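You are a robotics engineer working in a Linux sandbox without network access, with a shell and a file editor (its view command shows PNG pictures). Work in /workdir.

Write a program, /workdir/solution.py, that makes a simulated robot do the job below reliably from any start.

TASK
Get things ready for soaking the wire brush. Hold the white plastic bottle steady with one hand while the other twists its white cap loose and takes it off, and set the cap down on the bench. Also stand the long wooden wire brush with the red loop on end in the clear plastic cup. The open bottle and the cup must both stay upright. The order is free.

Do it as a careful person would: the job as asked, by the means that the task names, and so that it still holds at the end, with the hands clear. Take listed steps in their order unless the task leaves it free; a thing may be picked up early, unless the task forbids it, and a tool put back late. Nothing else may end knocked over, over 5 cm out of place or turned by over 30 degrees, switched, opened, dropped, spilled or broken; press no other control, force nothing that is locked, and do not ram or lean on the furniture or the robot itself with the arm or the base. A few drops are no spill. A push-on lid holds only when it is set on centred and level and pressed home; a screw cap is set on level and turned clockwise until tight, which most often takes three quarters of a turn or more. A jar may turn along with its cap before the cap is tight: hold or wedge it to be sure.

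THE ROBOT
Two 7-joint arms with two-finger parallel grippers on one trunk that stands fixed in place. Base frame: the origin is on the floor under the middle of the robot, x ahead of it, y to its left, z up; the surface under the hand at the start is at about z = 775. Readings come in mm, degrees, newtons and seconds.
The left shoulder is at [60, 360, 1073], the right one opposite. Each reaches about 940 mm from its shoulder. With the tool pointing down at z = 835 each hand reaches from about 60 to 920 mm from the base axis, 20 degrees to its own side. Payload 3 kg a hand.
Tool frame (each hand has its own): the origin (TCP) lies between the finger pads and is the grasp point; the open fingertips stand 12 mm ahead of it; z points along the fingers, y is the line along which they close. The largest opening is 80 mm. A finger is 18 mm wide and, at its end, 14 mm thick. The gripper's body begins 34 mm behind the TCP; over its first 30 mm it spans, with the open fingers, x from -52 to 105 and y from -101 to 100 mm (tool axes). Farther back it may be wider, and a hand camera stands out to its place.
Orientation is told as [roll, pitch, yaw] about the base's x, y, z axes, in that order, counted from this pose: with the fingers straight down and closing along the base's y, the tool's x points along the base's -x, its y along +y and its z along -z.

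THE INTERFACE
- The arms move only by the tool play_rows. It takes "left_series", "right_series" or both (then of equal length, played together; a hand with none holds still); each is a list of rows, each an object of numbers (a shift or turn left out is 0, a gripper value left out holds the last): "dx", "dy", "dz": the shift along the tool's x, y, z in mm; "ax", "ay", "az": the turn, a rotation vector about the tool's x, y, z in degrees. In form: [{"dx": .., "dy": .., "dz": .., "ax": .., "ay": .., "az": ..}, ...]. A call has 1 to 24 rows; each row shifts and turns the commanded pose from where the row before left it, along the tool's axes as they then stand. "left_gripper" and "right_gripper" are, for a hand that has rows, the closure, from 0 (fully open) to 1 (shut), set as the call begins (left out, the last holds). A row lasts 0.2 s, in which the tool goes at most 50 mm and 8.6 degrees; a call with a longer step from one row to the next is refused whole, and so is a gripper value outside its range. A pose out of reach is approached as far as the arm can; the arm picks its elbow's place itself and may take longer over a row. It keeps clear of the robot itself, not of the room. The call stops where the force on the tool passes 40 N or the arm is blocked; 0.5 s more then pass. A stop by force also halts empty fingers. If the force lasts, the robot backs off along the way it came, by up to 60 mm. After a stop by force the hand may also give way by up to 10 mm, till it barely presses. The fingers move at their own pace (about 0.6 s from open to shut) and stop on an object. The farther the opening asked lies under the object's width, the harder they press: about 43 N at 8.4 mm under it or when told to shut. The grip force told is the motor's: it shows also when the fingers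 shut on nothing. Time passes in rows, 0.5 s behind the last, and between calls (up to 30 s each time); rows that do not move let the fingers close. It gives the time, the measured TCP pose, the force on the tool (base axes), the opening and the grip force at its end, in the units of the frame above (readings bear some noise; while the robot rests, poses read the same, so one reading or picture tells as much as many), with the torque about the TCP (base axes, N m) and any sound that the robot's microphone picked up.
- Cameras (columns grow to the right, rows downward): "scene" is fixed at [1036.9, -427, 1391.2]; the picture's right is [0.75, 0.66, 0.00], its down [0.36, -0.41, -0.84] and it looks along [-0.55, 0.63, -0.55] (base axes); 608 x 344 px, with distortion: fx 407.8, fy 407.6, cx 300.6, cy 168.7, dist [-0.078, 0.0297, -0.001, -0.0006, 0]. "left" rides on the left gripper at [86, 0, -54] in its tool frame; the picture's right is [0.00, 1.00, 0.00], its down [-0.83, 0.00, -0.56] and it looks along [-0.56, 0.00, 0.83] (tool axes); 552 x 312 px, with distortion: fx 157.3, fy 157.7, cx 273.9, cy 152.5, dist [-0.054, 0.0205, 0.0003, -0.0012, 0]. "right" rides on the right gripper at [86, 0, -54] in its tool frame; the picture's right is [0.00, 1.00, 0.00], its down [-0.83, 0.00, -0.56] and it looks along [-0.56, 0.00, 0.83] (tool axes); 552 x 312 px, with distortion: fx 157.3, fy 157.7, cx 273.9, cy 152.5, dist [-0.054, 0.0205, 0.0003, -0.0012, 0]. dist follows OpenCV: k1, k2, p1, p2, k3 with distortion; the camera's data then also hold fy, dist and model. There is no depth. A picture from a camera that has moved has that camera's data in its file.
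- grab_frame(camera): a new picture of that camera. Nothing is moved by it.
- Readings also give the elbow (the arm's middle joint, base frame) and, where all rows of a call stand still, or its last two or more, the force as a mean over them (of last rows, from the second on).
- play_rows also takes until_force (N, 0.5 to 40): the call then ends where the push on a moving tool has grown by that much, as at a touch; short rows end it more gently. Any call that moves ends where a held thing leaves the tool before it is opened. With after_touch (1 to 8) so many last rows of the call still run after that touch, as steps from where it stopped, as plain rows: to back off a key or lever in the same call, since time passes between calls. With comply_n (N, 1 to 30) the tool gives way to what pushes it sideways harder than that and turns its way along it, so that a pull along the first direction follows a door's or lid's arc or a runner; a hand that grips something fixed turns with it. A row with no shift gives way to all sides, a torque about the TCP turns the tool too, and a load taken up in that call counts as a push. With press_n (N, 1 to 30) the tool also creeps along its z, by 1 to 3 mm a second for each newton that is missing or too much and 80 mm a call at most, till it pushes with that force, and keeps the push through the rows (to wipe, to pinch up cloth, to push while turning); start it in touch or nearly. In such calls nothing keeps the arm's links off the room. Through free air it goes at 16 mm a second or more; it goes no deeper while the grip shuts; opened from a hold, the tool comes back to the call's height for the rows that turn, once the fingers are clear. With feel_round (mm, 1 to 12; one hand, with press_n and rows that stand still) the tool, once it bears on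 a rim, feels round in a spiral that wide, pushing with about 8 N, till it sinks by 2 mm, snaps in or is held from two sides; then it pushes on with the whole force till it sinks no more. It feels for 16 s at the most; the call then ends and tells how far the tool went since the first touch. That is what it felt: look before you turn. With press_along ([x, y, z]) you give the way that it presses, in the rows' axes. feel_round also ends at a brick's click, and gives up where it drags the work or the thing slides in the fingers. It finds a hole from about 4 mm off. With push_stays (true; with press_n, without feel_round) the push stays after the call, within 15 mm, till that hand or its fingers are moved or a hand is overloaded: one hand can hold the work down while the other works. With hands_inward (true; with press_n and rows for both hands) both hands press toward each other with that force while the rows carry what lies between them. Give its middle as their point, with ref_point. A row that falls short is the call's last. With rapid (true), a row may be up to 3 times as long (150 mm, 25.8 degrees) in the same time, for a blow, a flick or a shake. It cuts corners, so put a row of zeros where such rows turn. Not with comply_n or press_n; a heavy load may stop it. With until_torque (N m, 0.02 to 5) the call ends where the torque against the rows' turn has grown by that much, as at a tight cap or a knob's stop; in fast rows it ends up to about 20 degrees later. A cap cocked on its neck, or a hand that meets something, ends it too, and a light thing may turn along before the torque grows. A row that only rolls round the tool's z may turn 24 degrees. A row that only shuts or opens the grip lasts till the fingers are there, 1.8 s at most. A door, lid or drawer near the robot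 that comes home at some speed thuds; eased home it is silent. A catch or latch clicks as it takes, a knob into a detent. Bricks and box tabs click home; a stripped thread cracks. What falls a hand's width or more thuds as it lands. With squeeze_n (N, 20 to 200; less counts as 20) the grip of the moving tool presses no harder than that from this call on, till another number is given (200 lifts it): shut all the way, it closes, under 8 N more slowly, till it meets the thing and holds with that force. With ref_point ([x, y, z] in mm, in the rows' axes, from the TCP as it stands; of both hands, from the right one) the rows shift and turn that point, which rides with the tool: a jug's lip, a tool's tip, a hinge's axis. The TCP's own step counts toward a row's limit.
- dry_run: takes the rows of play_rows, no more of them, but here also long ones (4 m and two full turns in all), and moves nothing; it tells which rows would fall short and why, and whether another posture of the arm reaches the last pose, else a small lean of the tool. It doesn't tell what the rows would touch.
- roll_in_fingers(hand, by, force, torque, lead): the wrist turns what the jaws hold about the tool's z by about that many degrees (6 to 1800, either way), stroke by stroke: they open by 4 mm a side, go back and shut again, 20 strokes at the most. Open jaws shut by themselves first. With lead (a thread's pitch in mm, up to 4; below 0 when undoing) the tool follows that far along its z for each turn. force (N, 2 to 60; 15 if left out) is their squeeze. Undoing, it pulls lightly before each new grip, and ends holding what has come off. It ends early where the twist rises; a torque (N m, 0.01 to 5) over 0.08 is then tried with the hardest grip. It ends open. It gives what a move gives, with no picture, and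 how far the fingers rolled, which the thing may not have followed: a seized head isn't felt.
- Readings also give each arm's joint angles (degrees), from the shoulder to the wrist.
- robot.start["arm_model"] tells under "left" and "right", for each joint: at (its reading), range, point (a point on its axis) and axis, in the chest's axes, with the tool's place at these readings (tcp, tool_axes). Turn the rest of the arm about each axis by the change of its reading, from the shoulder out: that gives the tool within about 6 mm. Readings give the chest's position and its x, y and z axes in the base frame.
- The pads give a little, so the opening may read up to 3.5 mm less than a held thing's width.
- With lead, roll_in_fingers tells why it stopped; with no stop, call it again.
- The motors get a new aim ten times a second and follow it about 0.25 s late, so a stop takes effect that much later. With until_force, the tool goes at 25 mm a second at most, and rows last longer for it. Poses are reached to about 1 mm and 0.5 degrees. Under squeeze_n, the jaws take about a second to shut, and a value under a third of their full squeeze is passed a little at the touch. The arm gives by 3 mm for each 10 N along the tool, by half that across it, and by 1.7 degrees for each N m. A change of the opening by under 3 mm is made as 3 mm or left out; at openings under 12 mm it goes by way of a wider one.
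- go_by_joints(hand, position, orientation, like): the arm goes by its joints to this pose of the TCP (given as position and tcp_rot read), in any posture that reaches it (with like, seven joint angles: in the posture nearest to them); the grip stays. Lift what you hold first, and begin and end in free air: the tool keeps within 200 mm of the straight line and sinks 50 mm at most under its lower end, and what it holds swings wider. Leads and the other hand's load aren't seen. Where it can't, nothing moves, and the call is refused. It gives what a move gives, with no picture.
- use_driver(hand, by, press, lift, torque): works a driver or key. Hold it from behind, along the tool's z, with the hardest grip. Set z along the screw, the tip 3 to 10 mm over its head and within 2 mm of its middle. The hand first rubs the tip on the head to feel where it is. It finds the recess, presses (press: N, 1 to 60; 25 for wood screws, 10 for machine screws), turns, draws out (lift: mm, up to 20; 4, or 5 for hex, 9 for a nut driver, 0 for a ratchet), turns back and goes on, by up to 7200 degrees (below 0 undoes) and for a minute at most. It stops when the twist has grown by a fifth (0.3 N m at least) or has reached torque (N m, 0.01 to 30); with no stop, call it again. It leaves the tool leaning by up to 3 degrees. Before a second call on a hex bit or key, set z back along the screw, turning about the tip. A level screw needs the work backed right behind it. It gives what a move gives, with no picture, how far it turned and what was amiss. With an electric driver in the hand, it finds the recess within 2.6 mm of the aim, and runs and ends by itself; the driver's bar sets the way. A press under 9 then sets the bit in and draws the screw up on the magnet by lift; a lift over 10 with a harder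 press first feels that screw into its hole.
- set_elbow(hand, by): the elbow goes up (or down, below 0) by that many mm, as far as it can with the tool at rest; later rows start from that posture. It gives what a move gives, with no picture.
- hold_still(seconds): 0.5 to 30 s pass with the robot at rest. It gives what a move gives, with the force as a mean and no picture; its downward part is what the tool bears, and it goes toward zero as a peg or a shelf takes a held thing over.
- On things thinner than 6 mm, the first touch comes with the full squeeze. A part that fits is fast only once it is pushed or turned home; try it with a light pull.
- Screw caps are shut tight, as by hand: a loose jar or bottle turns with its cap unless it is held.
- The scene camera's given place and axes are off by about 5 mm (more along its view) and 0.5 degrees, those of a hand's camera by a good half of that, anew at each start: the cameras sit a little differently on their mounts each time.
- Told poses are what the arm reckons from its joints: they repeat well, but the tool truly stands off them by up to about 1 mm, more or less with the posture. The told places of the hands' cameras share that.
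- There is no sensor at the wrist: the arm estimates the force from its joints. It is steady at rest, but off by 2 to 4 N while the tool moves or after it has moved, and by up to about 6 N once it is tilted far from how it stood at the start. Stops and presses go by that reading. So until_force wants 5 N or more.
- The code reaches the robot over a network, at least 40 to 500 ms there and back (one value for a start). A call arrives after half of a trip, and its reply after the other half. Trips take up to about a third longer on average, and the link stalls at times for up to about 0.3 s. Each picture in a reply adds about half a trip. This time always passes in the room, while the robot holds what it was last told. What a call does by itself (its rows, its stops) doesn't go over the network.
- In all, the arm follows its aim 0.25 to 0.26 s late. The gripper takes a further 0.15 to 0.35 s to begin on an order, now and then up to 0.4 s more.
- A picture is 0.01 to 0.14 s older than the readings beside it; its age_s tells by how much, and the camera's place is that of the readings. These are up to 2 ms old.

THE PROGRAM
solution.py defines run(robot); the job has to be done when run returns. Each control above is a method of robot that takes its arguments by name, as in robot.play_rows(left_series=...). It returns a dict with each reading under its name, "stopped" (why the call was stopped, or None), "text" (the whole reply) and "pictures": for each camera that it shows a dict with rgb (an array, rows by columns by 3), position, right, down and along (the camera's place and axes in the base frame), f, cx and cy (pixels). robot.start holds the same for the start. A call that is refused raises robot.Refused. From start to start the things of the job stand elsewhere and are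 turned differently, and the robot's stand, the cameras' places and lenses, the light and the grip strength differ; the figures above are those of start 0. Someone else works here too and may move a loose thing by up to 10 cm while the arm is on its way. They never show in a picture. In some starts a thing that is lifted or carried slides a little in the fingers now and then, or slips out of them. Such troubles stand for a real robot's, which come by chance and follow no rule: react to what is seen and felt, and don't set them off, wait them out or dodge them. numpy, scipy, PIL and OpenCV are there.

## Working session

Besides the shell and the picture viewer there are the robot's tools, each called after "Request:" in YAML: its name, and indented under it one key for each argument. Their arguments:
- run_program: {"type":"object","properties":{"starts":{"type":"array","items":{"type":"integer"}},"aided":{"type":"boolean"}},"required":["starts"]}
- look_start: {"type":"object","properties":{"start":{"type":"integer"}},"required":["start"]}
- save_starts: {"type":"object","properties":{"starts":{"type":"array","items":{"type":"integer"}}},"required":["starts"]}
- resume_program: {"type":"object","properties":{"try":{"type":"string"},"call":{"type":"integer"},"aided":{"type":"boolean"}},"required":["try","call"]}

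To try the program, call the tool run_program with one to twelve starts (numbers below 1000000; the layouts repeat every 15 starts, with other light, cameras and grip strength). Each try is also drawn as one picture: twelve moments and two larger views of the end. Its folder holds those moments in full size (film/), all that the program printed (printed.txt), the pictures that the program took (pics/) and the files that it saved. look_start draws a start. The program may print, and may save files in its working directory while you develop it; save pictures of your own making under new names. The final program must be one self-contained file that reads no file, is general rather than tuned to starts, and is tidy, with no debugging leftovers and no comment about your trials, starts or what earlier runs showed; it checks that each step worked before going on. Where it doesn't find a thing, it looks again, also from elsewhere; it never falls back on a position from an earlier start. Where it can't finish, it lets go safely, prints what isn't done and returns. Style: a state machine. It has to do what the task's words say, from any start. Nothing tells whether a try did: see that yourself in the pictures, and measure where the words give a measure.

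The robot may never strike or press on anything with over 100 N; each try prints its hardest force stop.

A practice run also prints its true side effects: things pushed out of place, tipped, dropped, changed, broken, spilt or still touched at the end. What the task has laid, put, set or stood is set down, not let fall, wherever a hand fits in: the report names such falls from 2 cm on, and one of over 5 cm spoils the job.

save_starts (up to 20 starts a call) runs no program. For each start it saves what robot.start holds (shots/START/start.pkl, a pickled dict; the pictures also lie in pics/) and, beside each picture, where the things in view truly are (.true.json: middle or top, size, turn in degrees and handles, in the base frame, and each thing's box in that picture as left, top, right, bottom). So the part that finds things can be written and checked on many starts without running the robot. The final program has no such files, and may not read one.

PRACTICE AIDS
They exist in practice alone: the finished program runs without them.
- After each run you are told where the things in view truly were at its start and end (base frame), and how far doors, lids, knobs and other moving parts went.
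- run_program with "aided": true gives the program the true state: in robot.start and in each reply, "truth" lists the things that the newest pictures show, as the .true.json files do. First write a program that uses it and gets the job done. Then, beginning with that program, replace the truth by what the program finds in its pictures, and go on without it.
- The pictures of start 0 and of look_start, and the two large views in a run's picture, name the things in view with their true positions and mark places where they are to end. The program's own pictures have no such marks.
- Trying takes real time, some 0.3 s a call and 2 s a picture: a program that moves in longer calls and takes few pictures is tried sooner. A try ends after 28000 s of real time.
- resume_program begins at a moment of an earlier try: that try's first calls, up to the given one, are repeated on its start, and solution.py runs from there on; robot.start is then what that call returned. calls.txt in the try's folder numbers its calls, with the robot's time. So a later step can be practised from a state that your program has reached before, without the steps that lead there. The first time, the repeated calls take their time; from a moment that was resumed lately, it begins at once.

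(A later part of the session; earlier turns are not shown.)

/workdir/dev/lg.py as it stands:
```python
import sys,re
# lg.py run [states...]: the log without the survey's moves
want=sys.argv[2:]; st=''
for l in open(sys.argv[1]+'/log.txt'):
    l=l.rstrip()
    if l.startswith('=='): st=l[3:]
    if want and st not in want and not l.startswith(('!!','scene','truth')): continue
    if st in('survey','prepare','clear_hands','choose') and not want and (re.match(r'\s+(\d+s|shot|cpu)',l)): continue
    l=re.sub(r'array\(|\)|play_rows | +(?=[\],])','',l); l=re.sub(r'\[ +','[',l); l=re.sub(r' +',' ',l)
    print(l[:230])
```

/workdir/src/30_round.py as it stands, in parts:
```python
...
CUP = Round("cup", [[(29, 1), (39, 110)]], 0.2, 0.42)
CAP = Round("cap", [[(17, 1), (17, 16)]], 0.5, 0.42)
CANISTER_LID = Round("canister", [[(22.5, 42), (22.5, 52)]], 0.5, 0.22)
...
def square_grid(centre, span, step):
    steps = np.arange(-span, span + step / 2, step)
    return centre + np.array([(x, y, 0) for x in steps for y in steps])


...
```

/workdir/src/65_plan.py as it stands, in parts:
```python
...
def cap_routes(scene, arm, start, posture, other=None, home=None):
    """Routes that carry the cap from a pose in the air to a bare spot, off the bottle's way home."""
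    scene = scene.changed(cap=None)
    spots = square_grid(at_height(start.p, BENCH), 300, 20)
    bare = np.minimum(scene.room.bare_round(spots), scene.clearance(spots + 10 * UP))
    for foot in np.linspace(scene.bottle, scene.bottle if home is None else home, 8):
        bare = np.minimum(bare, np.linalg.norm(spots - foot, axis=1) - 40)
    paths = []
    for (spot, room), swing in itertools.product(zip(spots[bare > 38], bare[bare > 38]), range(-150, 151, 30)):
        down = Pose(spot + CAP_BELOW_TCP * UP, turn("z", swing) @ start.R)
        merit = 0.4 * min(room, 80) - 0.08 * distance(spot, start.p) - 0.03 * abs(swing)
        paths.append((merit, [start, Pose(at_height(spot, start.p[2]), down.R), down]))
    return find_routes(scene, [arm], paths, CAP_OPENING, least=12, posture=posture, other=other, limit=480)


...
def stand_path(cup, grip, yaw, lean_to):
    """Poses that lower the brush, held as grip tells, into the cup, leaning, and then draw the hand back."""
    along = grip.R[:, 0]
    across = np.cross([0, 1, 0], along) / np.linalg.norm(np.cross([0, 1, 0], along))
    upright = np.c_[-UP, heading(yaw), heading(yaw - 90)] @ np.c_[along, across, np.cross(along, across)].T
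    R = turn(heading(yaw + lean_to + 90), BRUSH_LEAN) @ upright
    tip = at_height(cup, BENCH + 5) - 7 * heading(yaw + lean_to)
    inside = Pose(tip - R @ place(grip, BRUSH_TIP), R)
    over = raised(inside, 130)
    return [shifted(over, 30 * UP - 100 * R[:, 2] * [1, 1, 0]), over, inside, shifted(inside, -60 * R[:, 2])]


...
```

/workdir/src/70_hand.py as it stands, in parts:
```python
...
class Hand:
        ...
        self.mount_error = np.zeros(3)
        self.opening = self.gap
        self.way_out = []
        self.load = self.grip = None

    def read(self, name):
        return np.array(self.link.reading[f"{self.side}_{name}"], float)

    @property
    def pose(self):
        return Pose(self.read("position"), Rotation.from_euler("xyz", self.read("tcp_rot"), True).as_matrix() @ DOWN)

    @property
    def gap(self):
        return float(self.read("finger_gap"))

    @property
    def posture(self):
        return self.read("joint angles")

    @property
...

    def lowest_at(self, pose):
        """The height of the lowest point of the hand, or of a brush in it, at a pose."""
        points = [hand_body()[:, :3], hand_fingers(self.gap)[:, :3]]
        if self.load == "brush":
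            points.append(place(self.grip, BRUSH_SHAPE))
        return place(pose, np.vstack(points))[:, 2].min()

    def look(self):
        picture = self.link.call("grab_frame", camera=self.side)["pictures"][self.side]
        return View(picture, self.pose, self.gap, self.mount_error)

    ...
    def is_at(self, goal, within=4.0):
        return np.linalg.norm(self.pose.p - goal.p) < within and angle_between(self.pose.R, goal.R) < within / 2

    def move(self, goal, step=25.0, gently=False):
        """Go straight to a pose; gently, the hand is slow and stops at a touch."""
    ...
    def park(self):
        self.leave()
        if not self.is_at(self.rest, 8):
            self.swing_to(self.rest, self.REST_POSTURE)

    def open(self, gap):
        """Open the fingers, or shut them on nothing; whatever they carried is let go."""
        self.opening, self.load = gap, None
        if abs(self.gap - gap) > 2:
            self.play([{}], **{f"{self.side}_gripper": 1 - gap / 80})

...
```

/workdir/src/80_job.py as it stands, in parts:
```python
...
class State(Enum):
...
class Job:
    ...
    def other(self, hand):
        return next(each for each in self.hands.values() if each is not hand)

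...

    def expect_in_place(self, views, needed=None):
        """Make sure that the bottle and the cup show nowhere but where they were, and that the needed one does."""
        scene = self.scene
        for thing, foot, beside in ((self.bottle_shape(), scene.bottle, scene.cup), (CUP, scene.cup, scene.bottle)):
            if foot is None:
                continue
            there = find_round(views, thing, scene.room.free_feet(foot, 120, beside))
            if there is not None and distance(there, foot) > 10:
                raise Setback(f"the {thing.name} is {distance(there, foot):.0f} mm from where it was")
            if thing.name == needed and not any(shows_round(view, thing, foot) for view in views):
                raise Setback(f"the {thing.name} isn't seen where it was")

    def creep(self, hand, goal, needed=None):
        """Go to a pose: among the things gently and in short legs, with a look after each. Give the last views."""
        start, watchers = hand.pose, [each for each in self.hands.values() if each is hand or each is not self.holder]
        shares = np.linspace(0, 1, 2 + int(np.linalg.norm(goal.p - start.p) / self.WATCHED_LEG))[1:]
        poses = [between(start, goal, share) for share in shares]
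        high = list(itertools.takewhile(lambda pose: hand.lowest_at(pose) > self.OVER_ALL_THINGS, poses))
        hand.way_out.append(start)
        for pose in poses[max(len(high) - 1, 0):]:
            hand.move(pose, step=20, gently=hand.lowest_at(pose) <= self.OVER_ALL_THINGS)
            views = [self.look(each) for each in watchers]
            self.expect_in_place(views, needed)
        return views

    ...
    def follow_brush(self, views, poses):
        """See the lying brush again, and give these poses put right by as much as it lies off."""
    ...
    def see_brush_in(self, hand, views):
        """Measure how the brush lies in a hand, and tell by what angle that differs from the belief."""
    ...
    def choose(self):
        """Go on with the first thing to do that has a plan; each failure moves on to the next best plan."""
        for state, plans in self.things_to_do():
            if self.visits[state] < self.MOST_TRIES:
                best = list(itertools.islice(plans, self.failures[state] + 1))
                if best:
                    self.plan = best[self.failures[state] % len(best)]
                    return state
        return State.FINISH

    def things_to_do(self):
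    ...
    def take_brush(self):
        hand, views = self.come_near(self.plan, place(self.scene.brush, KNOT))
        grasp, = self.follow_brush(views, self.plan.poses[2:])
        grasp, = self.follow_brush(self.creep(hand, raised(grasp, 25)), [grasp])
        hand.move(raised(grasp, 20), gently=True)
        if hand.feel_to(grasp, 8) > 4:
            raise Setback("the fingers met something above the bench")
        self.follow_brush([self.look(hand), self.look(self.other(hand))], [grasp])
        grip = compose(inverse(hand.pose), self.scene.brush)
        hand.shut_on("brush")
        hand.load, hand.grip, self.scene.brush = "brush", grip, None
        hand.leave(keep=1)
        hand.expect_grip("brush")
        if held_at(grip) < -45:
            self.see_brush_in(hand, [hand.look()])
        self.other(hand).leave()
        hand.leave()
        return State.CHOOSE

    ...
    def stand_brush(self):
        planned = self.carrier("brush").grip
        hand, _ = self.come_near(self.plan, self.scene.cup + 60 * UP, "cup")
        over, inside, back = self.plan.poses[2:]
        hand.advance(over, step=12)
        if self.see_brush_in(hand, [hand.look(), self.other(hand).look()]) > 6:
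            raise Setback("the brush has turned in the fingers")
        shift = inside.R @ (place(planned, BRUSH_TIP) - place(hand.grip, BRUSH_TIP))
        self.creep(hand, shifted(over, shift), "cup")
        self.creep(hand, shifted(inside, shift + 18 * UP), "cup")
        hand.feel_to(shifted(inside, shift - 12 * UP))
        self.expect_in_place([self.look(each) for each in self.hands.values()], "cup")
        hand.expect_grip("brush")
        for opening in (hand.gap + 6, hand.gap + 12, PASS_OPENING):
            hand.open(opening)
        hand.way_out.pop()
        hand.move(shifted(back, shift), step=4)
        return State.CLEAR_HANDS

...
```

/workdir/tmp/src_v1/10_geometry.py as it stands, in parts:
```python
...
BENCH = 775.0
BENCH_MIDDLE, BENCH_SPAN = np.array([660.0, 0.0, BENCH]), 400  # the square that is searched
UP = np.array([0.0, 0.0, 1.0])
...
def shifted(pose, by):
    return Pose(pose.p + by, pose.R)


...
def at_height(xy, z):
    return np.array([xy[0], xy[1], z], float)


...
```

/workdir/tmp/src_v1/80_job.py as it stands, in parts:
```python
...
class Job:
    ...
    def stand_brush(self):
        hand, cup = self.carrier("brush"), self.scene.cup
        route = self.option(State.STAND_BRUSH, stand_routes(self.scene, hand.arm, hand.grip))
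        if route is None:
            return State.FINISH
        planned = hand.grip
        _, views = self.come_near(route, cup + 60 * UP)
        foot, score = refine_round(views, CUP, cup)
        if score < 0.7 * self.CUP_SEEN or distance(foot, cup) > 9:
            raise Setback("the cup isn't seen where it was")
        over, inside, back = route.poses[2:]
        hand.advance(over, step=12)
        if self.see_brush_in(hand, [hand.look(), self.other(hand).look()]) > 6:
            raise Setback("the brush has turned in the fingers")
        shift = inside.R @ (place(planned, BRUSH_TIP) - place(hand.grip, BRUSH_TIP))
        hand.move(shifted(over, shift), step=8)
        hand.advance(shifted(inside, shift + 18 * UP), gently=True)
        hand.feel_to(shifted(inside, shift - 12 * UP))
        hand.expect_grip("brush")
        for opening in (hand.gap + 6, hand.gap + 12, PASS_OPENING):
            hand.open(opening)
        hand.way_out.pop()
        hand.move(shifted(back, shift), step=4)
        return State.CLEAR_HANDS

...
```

```bash
cd /workdir && python - <<'EOF'
s=open('src/30_round.py').read()
s=s.replace('(17, 16)]], 0.5, 0.42)','(17, 16)]], 0.5, 0.52)')
open('src/30_round.py','w').write(s)
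s=open('src/65_plan.py').read()
s=s.replace('spots = square_grid(at_height(start.p, BENCH), 300, 20)','spots = square_grid(BENCH_MIDDLE, BENCH_SPAN, 20)')
s=s.replace('shifted(over, 30 * UP - 100','shifted(over, 45 * UP - 100')
open('src/65_plan.py','w').write(s)
s=open('src/80_job.py').read()
s=s.replace('''                    return state
        return State.FINISH
''','''                    return state
        return State.FINISH if all(hand.parked for hand in self.hands.values()) else State.CLEAR_HANDS
''')
s=s.replace('''        if self.see_brush_in(hand, [hand.look(), self.other(hand).look()]) > 6:
''','''        views = self.look_with_both()
        self.expect_in_place(views, "cup")
        if self.see_brush_in(hand, views) > 6:
''')
s=s.replace('''        self.creep(hand, shifted(over, shift), "cup")
''','''        hand.move(shifted(over, shift), step=8)
''')
s=s.replace('self.expect_in_place([self.look(each) for each in self.hands.values()], "cup")','self.expect_in_place(self.look_with_both(), "cup")')
s=s.replace('self.follow_brush([self.look(hand), self.look(self.other(hand))], [grasp])','self.follow_brush(self.look_with_both(), [grasp])')
s=s.replace('''    def expect_in_place(''','''    def look_with_both(self):
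        return [self.look(hand) for hand in self.hands.values() if hand is not self.holder]

    def expect_in_place(''')
s=s.replace('''        start, watchers = hand.pose, [each for each in self.hands.values() if each is hand or each is not self.holder]
''','''        start = hand.pose
''')
s=s.replace('views = [self.look(each) for each in watchers]','views = self.look_with_both()')
s=s.replace('look_with_both','look_round')
open('src/80_job.py','w').write(s)
s=open('src/70_hand.py').read()
s=s.replace('''    def lowest_at(''','''    @property
    def parked(self):
        return self.is_at(self.rest, 8)

    def lowest_at(''')
s=s.replace('if not self.is_at(self.rest, 8):','if not self.parked:')
open('src/70_hand.py','w').write(s)
EOF
dev/build.sh dev/hook.py
```

```text
1687 solution.py
```

Request:
run_program:
  starts: [1,2,4,9]
  aided: true

```text
start 1: the program ran to its end; ended at 747 s after 365 calls; force stops 0; side effects: none; picture: runs/011_start1/film.png
truly, at the start (base frame, mm): isopropyl bottle middle [376.0, -45.0, 854.0], turned -63.0 degrees; brass brush middle [845.0, 7.0, 786.0], turned -79.0 degrees; rinse cup middle [538.0, 32.0, 830.0], turned 26.0 degrees; filament dryer lid middle [520.0, -240.0, 888.0], turned to -0.0 degrees (shut 0.0, open 100.0); isopropyl bottle cap middle [376.0, -45.0, 928.0], turned -63.0 degrees; filament dryer heat dial middle [673.0, -275.0, 824.0], turned to 0.0 degrees (shut 0.0, open 120.0); filament dryer middle [535.0, -240.0, 808.0], turned 90.0 degrees; filament dryer power switch middle [680.0, -334.0, 822.0], turned to -0.0 degrees (shut 0.0, open 44.0); grey filament spool middle [422.0, 314.0, 808.0], turned -10.0 degrees; filament dryer start button middle [668.0, -142.0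, 819.0], slid to -0.0 (shut 0.0, open 4.0); red filament spool middle [623.0, 326.0, 808.0], turned -12.0 degrees; flush cutters handle middle [726.0, 152.0, 780.0], turned to -0.0 degrees (shut 0.0, open 19.0); untrimmed phone stand middle [770.0, -320.0, 815.0], turned 90.0 degrees; spent desiccant canister middle [740.0, -100.0, 801.0], turned 70.0 degrees; filament dryer plug middle [340.0, -140.0, 830.0], turned -6.0 degrees; flush cutters handle middle [755.0, 133.0, 780.0], turned to -0.0 degrees (shut 0.0, open 19.0)
truly, at the end (base frame, mm): isopropyl bottle middle [377.0, -50.0, 854.0], turned -64.0 degrees; brass brush middle [546.0, 15.0, 877.0], turned 21.0 degrees; rinse cup middle [538.0, 32.0, 830.0], turned 26.0 degrees; empty spool middle [450.0, -534.0, 836.0], turned 10.0 degrees; silver filament spool middle [430.0, 516.0, 808.0], turned -57.0 degrees; winder take up turntable middle [450.0, -534.0, 800.0], turned to -0.0 degrees (shut 0.0, open 360.0); filament dryer lid middle [520.0, -240.0, 888.0], turned to -0.0 degrees (shut 0.0, open 100.0); spool winder crank middle [633.0, -650.0, 894.0], turned to -0.0 degrees (shut 0.0, open 360.0); grey filament spool middle [422.0, 314.0, 808.0], turned -10.0 degrees; isopropyl bottle cap middle [511.0, 330.0, 795.0], turned 121.0 degrees; filament dryer cord middle [340.0, -287.0, 790.0]; orange filament spool middle [633.0, 527.0, 808.0], turned -71.0 degrees
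truly, parts that move: filament dryer lid turns from 0 (shut) to 100 (open) degrees: -0 at the start, -0 to -0 on the way, -0 at the end; filament dryer heat dial turns from 0 (shut) to 120 (open) degrees: 0 at the start, 0 to 0 on the way, 0 at the end; filament dryer power switch turns from 0 (shut) to 44 (open) degrees: -0 at the start, -0 to -0 on the way, -0 at the end; filament dryer start button slides from 0 (shut) to 4 (open) mm: -0 at the start, -0 to -0 on the way, -0 at the end; flush cutters handle turns from 0 (shut) to 19 (open) degrees: -0 at the start, -0 to -0 on the way, -0 at the end; flush cutters handle turns from 0 (shut) to 19 (open) degrees: -0 at the start, -0 to -0 on the way, -0 at the end; winder take up turntable turns from 0 (shut) to 360 (open) degrees: -0 at the start, -0 to -0 on the way, -0 at the end; spool winder crank turns from 0 (shut) to 360 (open) degrees: -0 at the start, -0 to -0 on the way, -0 at the end
hold_bottle unscrew set_cap_down push_brush take_brush stand_brush Not done: the cap is not seen on the bench

start 2: the program ran to its end; ended at 661 s after 353 calls; force stops 0; side effects: none; picture: runs/011_start2/film.png
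truly, at the start (base frame, mm): isopropyl bottle middle [557.0, -117.0, 854.0], turned -131.0 degrees; brass brush middle [847.0, -133.0, 786.0], turned -88.0 degrees; rinse cup middle [618.0, 29.0, 830.0], turned -61.0 degrees; isopropyl bottle cap middle [557.0, -117.0, 928.0], turned -131.0 degrees; filament dryer lid middle [620.0, -340.0, 888.0], turned to -0.0 degrees (shut 0.0, open 100.0); red filament spool middle [723.0, 226.0, 808.0], turned -12.0 degrees; grey filament spool middle [522.0, 214.0, 808.0], turned -10.0 degrees; filament dryer plug middle [440.0, -240.0, 830.0], turned -6.0 degrees; silver filament spool middle [530.0, 416.0, 808.0], turned -57.0 degrees; orange filament spool middle [733.0, 427.0, 808.0], turned -71.0 degrees; filament dryer middle [635.0, -340.0, 808.0], turned 90.0 degrees; filament dryer cord middle [440.0, -387.0, 790.0]
truly, at the end (base frame, mm): isopropyl bottle middle [558.0, -84.0, 854.0], turned -131.0 degrees; brass brush middle [624.0, 47.0, 877.0], turned 157.0 degrees; rinse cup middle [618.0, 29.0, 830.0], turned -61.0 degrees; filament dryer lid middle [619.0, -340.0, 888.0], turned to -0.0 degrees (shut 0.0, open 100.0); silver filament spool middle [530.0, 416.0, 808.0], turned -57.0 degrees; filament dryer cord middle [440.0, -387.0, 790.0]; empty spool middle [550.0, -634.0, 836.0], turned 10.0 degrees; white filament spool middle [525.0, 617.0, 808.0], turned -92.0 degrees; filament dryer plug middle [440.0, -240.0, 830.0], turned -6.0 degrees; winder take up turntable middle [550.0, -634.0, 800.0], turned to -0.0 degrees (shut 0.0, open 360.0)
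truly, parts that move: filament dryer lid turns from 0 (shut) to 100 (open) degrees: -0 at the start, -0 to -0 on the way, -0 at the end; winder take up turntable turns from 0 (shut) to 360 (open) degrees: -0 at the start, -0 to -0 on the way, -0 at the end; flush cutters handle turns from 0 (shut) to 19 (open) degrees: -0 at the start, -0 to -0 on the way, -0 at the end; flush cutters handle turns from 0 (shut) to 19 (open) degrees: -0 at the start, -0 to -0 on the way, -0 at the end; filament dryer start button slides from 0 (shut) to 4 (open) mm: -0 at the start, -0 to -0 on the way, -0 at the end; filament dryer heat dial turns from 0 (shut) to 120 (open) degrees: 0 at the start, 0 to 0 on the way, 0 at the end; flush cutters handle turns from 0 (shut) to 19 (open) degrees: -0 at the start, -0 to -0 on the way, -0 at the end; filament dryer power switch turns from 0 (shut) to 44 (open) degrees: -0 at the start, -0 to -0 on the way, -0 at the end
move_bottle hold_bottle unscrew set_cap_down push_brush PUSH_BRUSH: the right hand was stopped in row 4 (right hand): the force on the tool changed by as much as was asked; the commanded pose now lies on the row's line, as far along as the tool got
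take_brush TAKE_BRUSH: the left hand was stopped in row 1 (left hand): the arm was blocked (forearm on something outside); the commanded pose is now the measured one
take_brush stand_brush Done.

start 4: the program ran to its end; ended at 617 s after 320 calls; force stops 0; side effects: none; picture: runs/011_start4/film.png
truly, at the start (base frame, mm): isopropyl bottle middle [652.0, -35.0, 854.0], turned 150.0 degrees; brass brush middle [896.0, 56.0, 786.0], turned -86.0 degrees; rinse cup middle [635.0, 102.0, 830.0], turned -75.0 degrees; grey filament spool middle [522.0, 314.0, 808.0], turned -10.0 degrees; isopropyl bottle cap middle [652.0, -35.0, 928.0], turned 150.0 degrees; filament dryer lid middle [620.0, -240.0, 888.0], turned to -0.0 degrees (shut 0.0, open 100.0); filament dryer plug middle [440.0, -140.0, 830.0], turned -6.0 degrees; red filament spool middle [723.0, 326.0, 808.0], turned -12.0 degrees; silver filament spool middle [530.0, 516.0, 808.0], turned -57.0 degrees; filament dryer middle [635.0, -240.0, 808.0], turned 90.0 degrees; filament dryer cord middle [440.0, -287.0, 790.0]; orange filament spool middle [733.0, 527.0, 808.0], turned -71.0 degrees; flush cutters handle middle [826.0, 152.0, 780.0], turned to -0.0 degrees (shut 0.0, open 19.0)
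truly, at the end (base frame, mm): isopropyl bottle middle [651.0, -35.0, 854.0], turned 150.0 degrees; brass brush middle [655.0, 103.0, 877.0], turned 89.0 degrees; rinse cup middle [635.0, 102.0, 830.0], turned -74.0 degrees; empty spool middle [550.0, -534.0, 836.0], turned 10.0 degrees; silver filament spool middle [530.0, 516.0, 808.0], turned -57.0 degrees; winder take up turntable middle [550.0, -534.0, 800.0], turned to -0.0 degrees (shut 0.0, open 360.0); grey filament spool middle [522.0, 314.0, 808.0], turned -10.0 degrees; filament dryer cord middle [440.0, -287.0, 790.0]; filament dryer lid middle [620.0, -240.0, 888.0], turned to -0.0 degrees (shut 0.0, open 100.0)
truly, parts that move: filament dryer lid turns from 0 (shut) to 100 (open) degrees: -0 at the start, -0 to -0 on the way, -0 at the end; flush cutters handle turns from 0 (shut) to 19 (open) degrees: -0 at the start, -0 to -0 on the way, -0 at the end; winder take up turntable turns from 0 (shut) to 360 (open) degrees: -0 at the start, -0 to -0 on the way, -0 at the end; flush cutters handle turns from 0 (shut) to 19 (open) degrees: -0 at the start, -0 to -0 on the way, -0 at the end; filament dryer start button slides from 0 (shut) to 4 (open) mm: -0 at the start, -0 to -0 on the way, -0 at the end; flush cutters handle turns from 0 (shut) to 19 (open) degrees: -0 at the start, -0 to -0 on the way, -0 at the end; filament dryer heat dial turns from 0 (shut) to 120 (open) degrees: 0 at the start, 0 to 0 on the way, 0 at the end; filament dryer power switch turns from 0 (shut) to 44 (open) degrees: -0 at the start, -0 to -0 on the way, -0 at the end
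move_bottle hold_bottle unscrew set_cap_down move_bottle take_brush stand_brush STAND_BRUSH: go_by_joints was refused: it found no way there; nothing moved
stand_brush Done.

start 9: the program ran to its end; ended at 491 s after 300 calls; force stops 0; side effects: brass brush was dropped, not set down; picture: runs/011_start9/film.png
truly, at the start (base frame, mm): isopropyl bottle middle [409.0, 81.0, 854.0], turned 43.0 degrees; brass brush middle [819.0, -82.0, 786.0], turned -87.0 degrees; rinse cup middle [536.0, 73.0, 830.0], turned 39.0 degrees; filament dryer lid middle [570.0, -290.0, 888.0], turned to -0.0 degrees (shut 0.0, open 100.0); isopropyl bottle cap middle [409.0, 81.0, 928.0], turned 43.0 degrees; filament dryer heat dial middle [723.0, -325.0, 824.0], turned to 0.0 degrees (shut 0.0, open 120.0); filament dryer start button middle [718.0, -192.0, 819.0], slid to -0.0 (shut 0.0, open 4.0); filament dryer middle [585.0, -290.0, 808.0], turned 90.0 degrees; filament dryer power switch middle [730.0, -384.0, 822.0], turned to -0.0 degrees (shut 0.0, open 44.0); grey filament spool middle [472.0, 264.0, 808.0], turned -10.0 degrees; spent desiccant canister middle [790.0, -150.0, 801.0], turned 70.0 degrees; untrimmed phone stand middle [820.0, -370.0, 815.0], turned 90.0 degrees; red filament spool middle [673.0, 276.0, 808.0], turned -12.0 degrees; silver filament spool middle [480.0, 466.0, 808.0], turned -57.0 degrees; spent desiccant canister middle [840.0, -150.0, 801.0], turned 70.0 degrees; filament dryer plug middle [390.0, -190.0, 830.0], turned -6.0 degrees
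truly, at the end (base frame, mm): isopropyl bottle middle [409.0, 85.0, 854.0], turned 42.0 degrees; brass brush middle [463.0, 86.0, 790.0], turned -151.0 degrees; rinse cup middle [534.0, 70.0, 830.0], turned 6.0 degrees; empty spool middle [500.0, -584.0, 836.0], turned 10.0 degrees; silver filament spool middle [480.0, 466.0, 808.0], turned -57.0 degrees; filament dryer lid middle [570.0, -290.0, 888.0], turned to -0.0 degrees (shut 0.0, open 100.0); winder take up turntable middle [500.0, -584.0, 800.0], turned to -0.0 degrees (shut 0.0, open 360.0); filament dryer cord middle [390.0, -337.0, 790.0]; white filament spool middle [475.0, 667.0, 808.0], turned -92.0 degrees; grey filament spool middle [472.0, 264.0, 808.0], turned -10.0 degrees
truly, parts that move: filament dryer lid turns from 0 (shut) to 100 (open) degrees: -0 at the start, -0 to -0 on the way, -0 at the end; filament dryer heat dial turns from 0 (shut) to 120 (open) degrees: 0 at the start, 0 to 0 on the way, 0 at the end; filament dryer start button slides from 0 (shut) to 4 (open) mm: -0 at the start, -0 to -0 on the way, -0 at the end; filament dryer power switch turns from 0 (shut) to 44 (open) degrees: -0 at the start, -0 to -0 on the way, -0 at the end; winder take up turntable turns from 0 (shut) to 360 (open) degrees: -0 at the start, -0 to -0 on the way, -0 at the end; flush cutters handle turns from 0 (shut) to 19 (open) degrees: -0 at the start, -0 to -0 on the way, -0 at the end; flush cutters handle turns from 0 (shut) to 19 (open) degrees: -0 at the start, -0 to -0 on the way, -0 at the end; flush cutters handle turns from 0 (shut) to 19 (open) degrees: -0 at the start, -0 to -0 on the way, -0 at the end
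hold_bottle unscrew set_cap_down push_brush take_brush stand_brush STAND_BRUSH: the right hand did not come round (stopped (right hand): the held thing left the tool; the commanded pose is now the measured one)
take_brush stand_brush STAND_BRUSH: the right hand was stopped in row 7 (right hand): the held thing left the tool; the commanded pose is now the measured one
Not done: the brush is not in the cup
```

```bash
cd /workdir; python dev/lg.py runs/011_start1 set_cap_down push_brush | grep -v -e round -e shot | cut -c1-170; echo; python dev/lg.py runs/011_start9 push_brush take_brush stand_brush | grep -v -e round -e shot | cut -c1-190
```

```text
scene [376. -45.8 775.] [537.2 32. 775.] None ([844.9, 9.1, 775.], 11 False
truth [376.0, -45.0, 854.0] [538.0, 32.0, 830.0] [376.0, -45.0, 928.0] [845.0, 7.0, 786.0]
== set_cap_down
 156s right [704.5 -179.6 970.] F=[-1.2 -0.7 -1.1] gap=32.6
 158s right [800. -218.6 969.8] F=[-0.4 -0.7 0.3] gap=32.6
 159s right [799.9 -219.6 971.7] F=[0.1 -0.4 -1.6] gap=32.6
 162s right [800.1 -219.7 943.1] F=[-1.2 0.4 0.1] gap=32.6 G
 164s right [799.9 -219.8 913.8] F=[-0.4 -0.3 0.6] gap=32.6 G
 167s right [800.5 -219.9 885.3] F=[-0.6 0. 0.2] gap=32.6 G
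 170s right [799.3 -220. 856.5] F=[0.1 -0.1 -0.2] gap=32.6 G
 173s right [800.2 -219.8 828.3] F=[-1.4 0.3 -0.4] gap=32.6 G
 176s right [800. -219.4 799.] F=[-0.3 -0.1 -1.9] gap=32.6 G
 179s right [800.1 -220.7 787.8] F=[-0.8 0.3 0.7] gap=32.6 G stopped in row 10 (right hand: the force on the tool change
 181s right [800.2 -220.7 787.8] F=[-1.1 0.3 1.1] gap=47.6
 cpu 0.6
scene [376.5 -50.8 775.] [537.5 32. 775.] None ([845., 8.8, 775.], 11 False
truth [377.0, -50.0, 854.0] [538.0, 32.0, 830.0] [511.0, 330.0, 795.0] [845.0, 7.0, 786.0]
== push_brush
 route right merit 51 [[742.3, -55.8, 1100.], [769.7, -43.6, 894.4], [769.7, -43.6, 794.4], [755.1, 12.2, 794.4]] yaw 85 q [33.1 64. -3.5 60.3 -17. 52.2 -41.7]
 356s right [400.1 -480.1 1179.7] F=[-0.3 -0.9 -0.1] gap=0.0
 359s go_by_joints right [742.6 -55.4 1100.1] F=[0.2 -1.4 -0.4] gap=0.0
 363s left [738.8 256.1 1090.] F=[0.3 0.4 2.4] gap=80.0
 366s right [757.8 -48.7 981.7] F=[-1. 0.2 -0.4] gap=0.0
 369s right [762.2 -46.7 953.4] F=[-1. -0.7 0.1] gap=0.0 G
 372s right [764.8 -45.1 924.] F=[0.2 0.4 0.3] gap=0.0 G
 376s right [769.4 -44. 894.6] F=[0. 0. 0.3] gap=0.0 G
 fit_brush [846.5 8.5 775.] score 0.74 centre [846.5 8.5 786.] truth [845.0, 7.0, 786.0] turn [0. 0. -0.8] tipshift [1.8 -1.7 0.]
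 379s right [770.4 -43.7 869.4] F=[-1.1 0.5 -0.6] gap=0.0 G
 382s right [770.1 -43.4 844.3] F=[-1. -0.3 -0.1] gap=0.0 G
 386s right [770. -42.2 819.4] F=[-1.1 0.2 0.2] gap=0.0 G
 fit_brush [846.8 8.8 775.] score 0.67 centre [846.8 8.8 786.] truth [845.0, 7.0, 786.0] turn [0. 0. 1.1] tipshift [-0. 2.2 0.]
 389s right [772.5 -44.1 794.8] F=[-0.6 -0.6 0.8] gap=0.0 G
 392s right [756.1 12.4 794.4] F=[-1.1 -0.4 -1.9] gap=0.0 G
 cpu 2.0
scene [376.5 -50.8 775.] [537.8 31.8 775.] None ([845.4, 28.1, 775.], -5 False
truth [377.0, -50.0, 854.0] [538.0, 32.0, 830.0] [511.0, 330.0, 795.0] [845.0, 27.0, 786.0]
scene [376.5 -50.8 775.] [537.5 31.8 775.] None None True
truth [377.0, -50.0, 854.0] [538.0, 32.0, 830.0] [511.0, 330.0, 795.0] [546.0, 15.0, 877.0]

scene [408.5 81.5 775.] [534.8 72.8 775.] None ([817.7, -80.4, 775.], 2 False
truth [409.0, 81.0, 854.0] [536.0, 73.0, 830.0] [409.0, 81.0, 928.0] [819.0, -82.0, 786.0]
scene [409.2 86.5 775.] [534.5 72.5 775.] [639.2 6. 775.] ([817.7, -80.7, 775.], 2 False
truth [410.0, 86.0, 854.0] [536.0, 73.0, 830.0] [640.0, 6.0, 783.0] [819.0, -82.0, 786.0]
== push_brush
 route left merit 34 [[698.5, -95.4, 1100.], [735.1, -121.5, 892.9], [735.1, -121.5, 792.9], [729.2, -64.1, 792.9]] yaw 73 q [44. 71.7 -33.5 55.1 69. 67.7 72.3]
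 231s left [400. 479.9 1180.] F=[0.9 0. -0.2] gap=0.0
 235s go_by_joints left [698.8 -95.2 1100.4] F=[0.5 0.6 0.9] gap=0.0
 239s right [792.7 -309. 1089.5] F=[-0.6 1.3 0.1] gap=80.0
 241s left [722.1 -111.8 970.3] F=[0.2 -0.1 -0.9] gap=0.0
 244s left [725.6 -114.6 945.] F=[0. 0.2 1.] gap=0.0 G
 246s left [730.5 -118. 918.9] F=[-1.3 1.1 0.] gap=0.0 G
 248s left [735.7 -121.6 893.] F=[0.6 1. -0.2] gap=0.0 G
 fit_brush [818.7 -82.4 775.] score 0.75 centre [818.7 -82.4 786.] truth [819.0, -82.0, 786.0] turn [0. 0. 1.4] tipshift [1. 0.7 0.]
 251s left [736.2 -123. 868.1] F=[0.3 1.9 -0.7] gap=0.0 G
 253s left [736.3 -124.6 842.8] F=[0.9 1. 1.3] gap=0.0 G
 255s left [736.4 -124.6 817.8] F=[0.4 0.4 -1.] gap=0.0 G
 fit_brush [818.8 -82.1 775.] score 0.83 centre [818.8 -82.1 786.] truth [819.0, -82.0, 786.0] turn [0. 0. -1.5] tipshift [0.1 -2.4 0.]
 258s left [736.6 -122.9 792.9] F=[-0.5 1.8 -0.9] gap=0.0 G
 261s left [730.7 -65.8 792.9] F=[0.6 0.2 -0.1] gap=0.0 G
 cpu 2.1
scene [409.2 86.2 775.] [534.5 72.8 775.] [639.5 6.5 775.] ([821.5, -63.1, 775.], -12 False
truth [410.0, 86.0, 854.0] [536.0, 73.0, 830.0] [640.0, 6.0, 783.0] [822.0, -64.0, 786.0]
== take_brush
 route right merit 30 [[740.2, -50.8, 1180.], [740.2, -50.8, 891.6], [740.2, -50.8, 791.6]] yaw 168 q [31.3 51. -7.5 90.2 -25.1 22.3 -118.2]
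 312s right [399.8 -479.6 1179.7] F=[1.4 0. 1.] gap=42.0
 316s go_by_joints right [740.4 -50.2 1179.7] F=[0.2 0.2 1.] gap=42.0
 320s left [719.6 274.6 1090.6] F=[-0.4 0. -1.2] gap=80.0
 322s right [740.1 -50.9 977.5] F=[0.3 1.3 1.] gap=42.0
 325s right [740. -50.7 949.2] F=[0.2 0.4 0.7] gap=42.0 G
 328s right [740.2 -50.6 920.8] F=[0.3 0.6 0.9] gap=42.0 G
 330s right [740.8 -50.5 891.6] F=[1.1 1.7 1.6] gap=42.0 G
 fit_brush [823.6 -64.4 775.] score 0.85 centre [823.6 -64.4 786.] truth [822.0, -64.0, 786.0] turn [0. 0. -0.9] tipshift [1.7 -2.8 0.]
 333s right [740.8 -51.1 866.9] F=[-0.8 0.7 2.4] gap=42.0 G
 335s right [742.3 -50.3 841.3] F=[0.3 0.7 1.8] gap=42.0 G
 337s right [741.9 -51.3 817.1] F=[0.7 1.6 1.8] gap=42.0 G
 fit_brush [823.3 -64.2 775.] score 0.90 centre [823.3 -64.2 786.] truth [822.0, -64.0, 786.0] turn [0. 0. 0.2] tipshift [-0.1 0.5 0.]
 339s right [742.5 -50.6 811.8] F=[0.6 1. 0.9] gap=42.0 G
 342s right [742.3 -50.7 790.9] F=[1.1 0.3 2.3] gap=42.0 G
 fit_brush [822.9 -63.8 775.] score 0.90 centre [822.9 -63.8 786.] truth [822.0, -64.0, 786.0] turn [0. 0. 0.] tipshift [-0.4 0.4 0.]
 q [30.1 51.3 -6.1 89.1 -26.9 23.6 -116.7]
 345s right [742.6 -50.1 792.7] F=[0.8 -1.1 4.7] gap=24.0
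 346s right [742.6 -50.1 792.7] F=[0.7 -1.1 4.7] gap=24.0
 348s right [741. -51.1 889.8] F=[0.5 0.5 1.4] gap=23.6
 349s right [740.9 -51.1 891.6] F=[1.5 1. -0.1] gap=23.6
 fit_brush [823. -62. 871.7] score 0.90 centre [823.2 -63.1 882.6] truth [821.0, -63.0, 885.0] turn [5.6 2.4 1.1] tipshift [2. 2.9 -8.8]
 354s left [399.7 478.3 1178.4] F=[0.3 1.1 0.1] gap=80.0
 355s left [400. 481.1 1180.5] F=[0.4 -0.9 0.1] gap=80.0
 360s right [739.9 -50.4 1130.4] F=[-0.4 2.2 -1.] gap=23.2
 362s right [739.5 -49.4 1180.1] F=[0.3 0.8 -0.9] gap=23.2
 363s right [740.1 -51.3 1180.5] F=[0.8 1. -0.4] gap=23.2
 cpu 2.5
== stand_brush
 route right merit 48 [[559.3, 31.9, 1180.], [559.3, 31.9, 1139.2], [520.4, 97.7, 1094.2], [520.4, 97.7, 964.2], [543.7, 58.2, 1002.9]] yaw 120 q [72.1 33.2 -52.7 102.6 75.3 85.9 -125.7]
 365s go_by_joints right [722.6 -44.1 1164.2] F=[0.8 2. 0.5] gap=0.0 stopped (right hand: the held thing left the tool; the comm
 cpu 0.0
scene [409. 86.2 775.] [534.5 72.8 775.] [639.8 6.2 775.] ([788.2, -63.8, 775.], -34 False
truth [410.0, 86.0, 854.0] [536.0, 73.0, 830.0] [640.0, 6.0, 783.0] [789.0, -64.0, 786.0]
== take_brush
 route right merit 33 [[690.3, -36.5, 1180.], [717., -22.8, 891.4], [717., -22.8, 791.4]] yaw 146 q [33.5 51.9 -5.1 84.8 -23.7 37. -97.4]
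 400s right [400. -479.9 1179.7] F=[0.1 1.4 0.5] gap=42.0
 403s go_by_joints right [690.1 -36.5 1180.2] F=[0. -0.3 1.4] gap=42.0
 406s left [615.7 280.6 1090.] F=[0.7 0.3 0.8] gap=80.0
 409s right [708.7 -26. 977.6] F=[-0.3 0.9 0.9] gap=42.0
 412s right [711.7 -26. 949.4] F=[1.7 -0.3 0.6] gap=42.0 G
 414s right [714.9 -24.2 920.1] F=[0.3 0.3 1.3] gap=42.0 G
 417s right [716.6 -23.4 891.3] F=[-0.2 0.5 1.3] gap=42.0 G
 fit_brush [790.5 -64.3 775.] score 0.85 centre [790.5 -64.3 786.] truth [789.0, -64.0, 786.0] turn [0. 0. 0.2] tipshift [2.5 -0.2 0.]
 419s right [717.4 -22.9 866.6] F=[0.7 0.6 1.4] gap=42.0 G
 421s right [718.9 -23.9 841.2] F=[0.9 1.1 0.8] gap=42.0 G
 424s right [718.6 -23.7 816.3] F=[-0.5 1.8 0.9] gap=42.0 G
 fit_brush [790. -64.2 775.] score 0.91 centre [790. -64.2 786.] truth [789.0, -64.0, 786.0] turn [0. 0. -0.2] tipshift [-0.7 -0.1 0.]
 426s right [719.3 -22.8 811.1] F=[-1. 1.3 1.5] gap=42.0 G
 429s right [718.9 -22.9 791.4] F=[1.1 1.4 2.1] gap=42.0 G
 fit_brush [789.9 -63.7 775.] score 0.91 centre [789.9 -63.7 786.] truth [789.0, -64.0, 786.0] turn [0. 0. 0.2] tipshift [0. 0.7 0.]
 q [32.1 52.2 -3.3 83.9 -25.6 38. -96.6]
 431s right [719.1 -22.4 793.5] F=[0.2 1.4 3.9] gap=23.2
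 432s right [719.1 -22.5 793.5] F=[0.4 1.4 3.9] gap=23.2
 435s right [716.2 -24.2 889.2] F=[0.1 0.5 0.6] gap=22.8
 436s right [716.7 -22.9 891.] F=[0. 0.4 -0.6] gap=22.8
 fit_brush [780.7 -59.1 838.5] score 0.90 centre [783.8 -62.7 848.5] truth [783.0, -62.0, 847.0] turn [6.1 24.6 -2.] tipshift [-13.8 7. -80.5]
 440s left [399.4 479.5 1180.2] F=[0.5 0.2 -0.2] gap=80.0
 445s right [696.2 -33.7 1122.5] F=[0.7 0.8 -1.] gap=22.8
 447s right [690.9 -36.1 1180.3] F=[0.7 1.1 0.8] gap=22.8
 cpu 2.3
== stand_brush
 route right merit 48 [[549.4, 55.6, 1180.], [549.4, 55.6, 1144.4], [514.9, 94.5, 1099.4], [514.9, 94.5, 969.4], [535.6, 71.2, 1020.6]] yaw 132 q [78.5 33. -55.2 96.5 57.4 82.2 -124.6]
 450s go_by_joints right [549.5 55.7 1179.7] F=[0.4 0.1 -0.4] gap=22.8
 453s left [454.3 312.8 1088.9] F=[-1.2 1.2 -0.7] gap=80.0
 454s right [548.9 55.6 1144.5] F=[-0.3 -0.6 1.7] gap=22.8
 456s right [515.7 94.4 1099.2] F=[1.6 -1. 1.2] gap=0.0 stopped in row 7 (right hand: the held thing left the tool;
!! the right hand was stopped in row 7 (right hand: the held thing left the tool; the commanded pose is now the measured one
 cpu 0.5
scene [408.2 85. 775.] [533.2 70.2 775.] [639.5 6.5 775.] ([461.2, 86.5, 775.], -69 False
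truth [409.0, 85.0, 854.0] [534.0, 70.0, 830.0] [640.0, 6.0, 783.0] [463.0, 86.0, 790.0]
```

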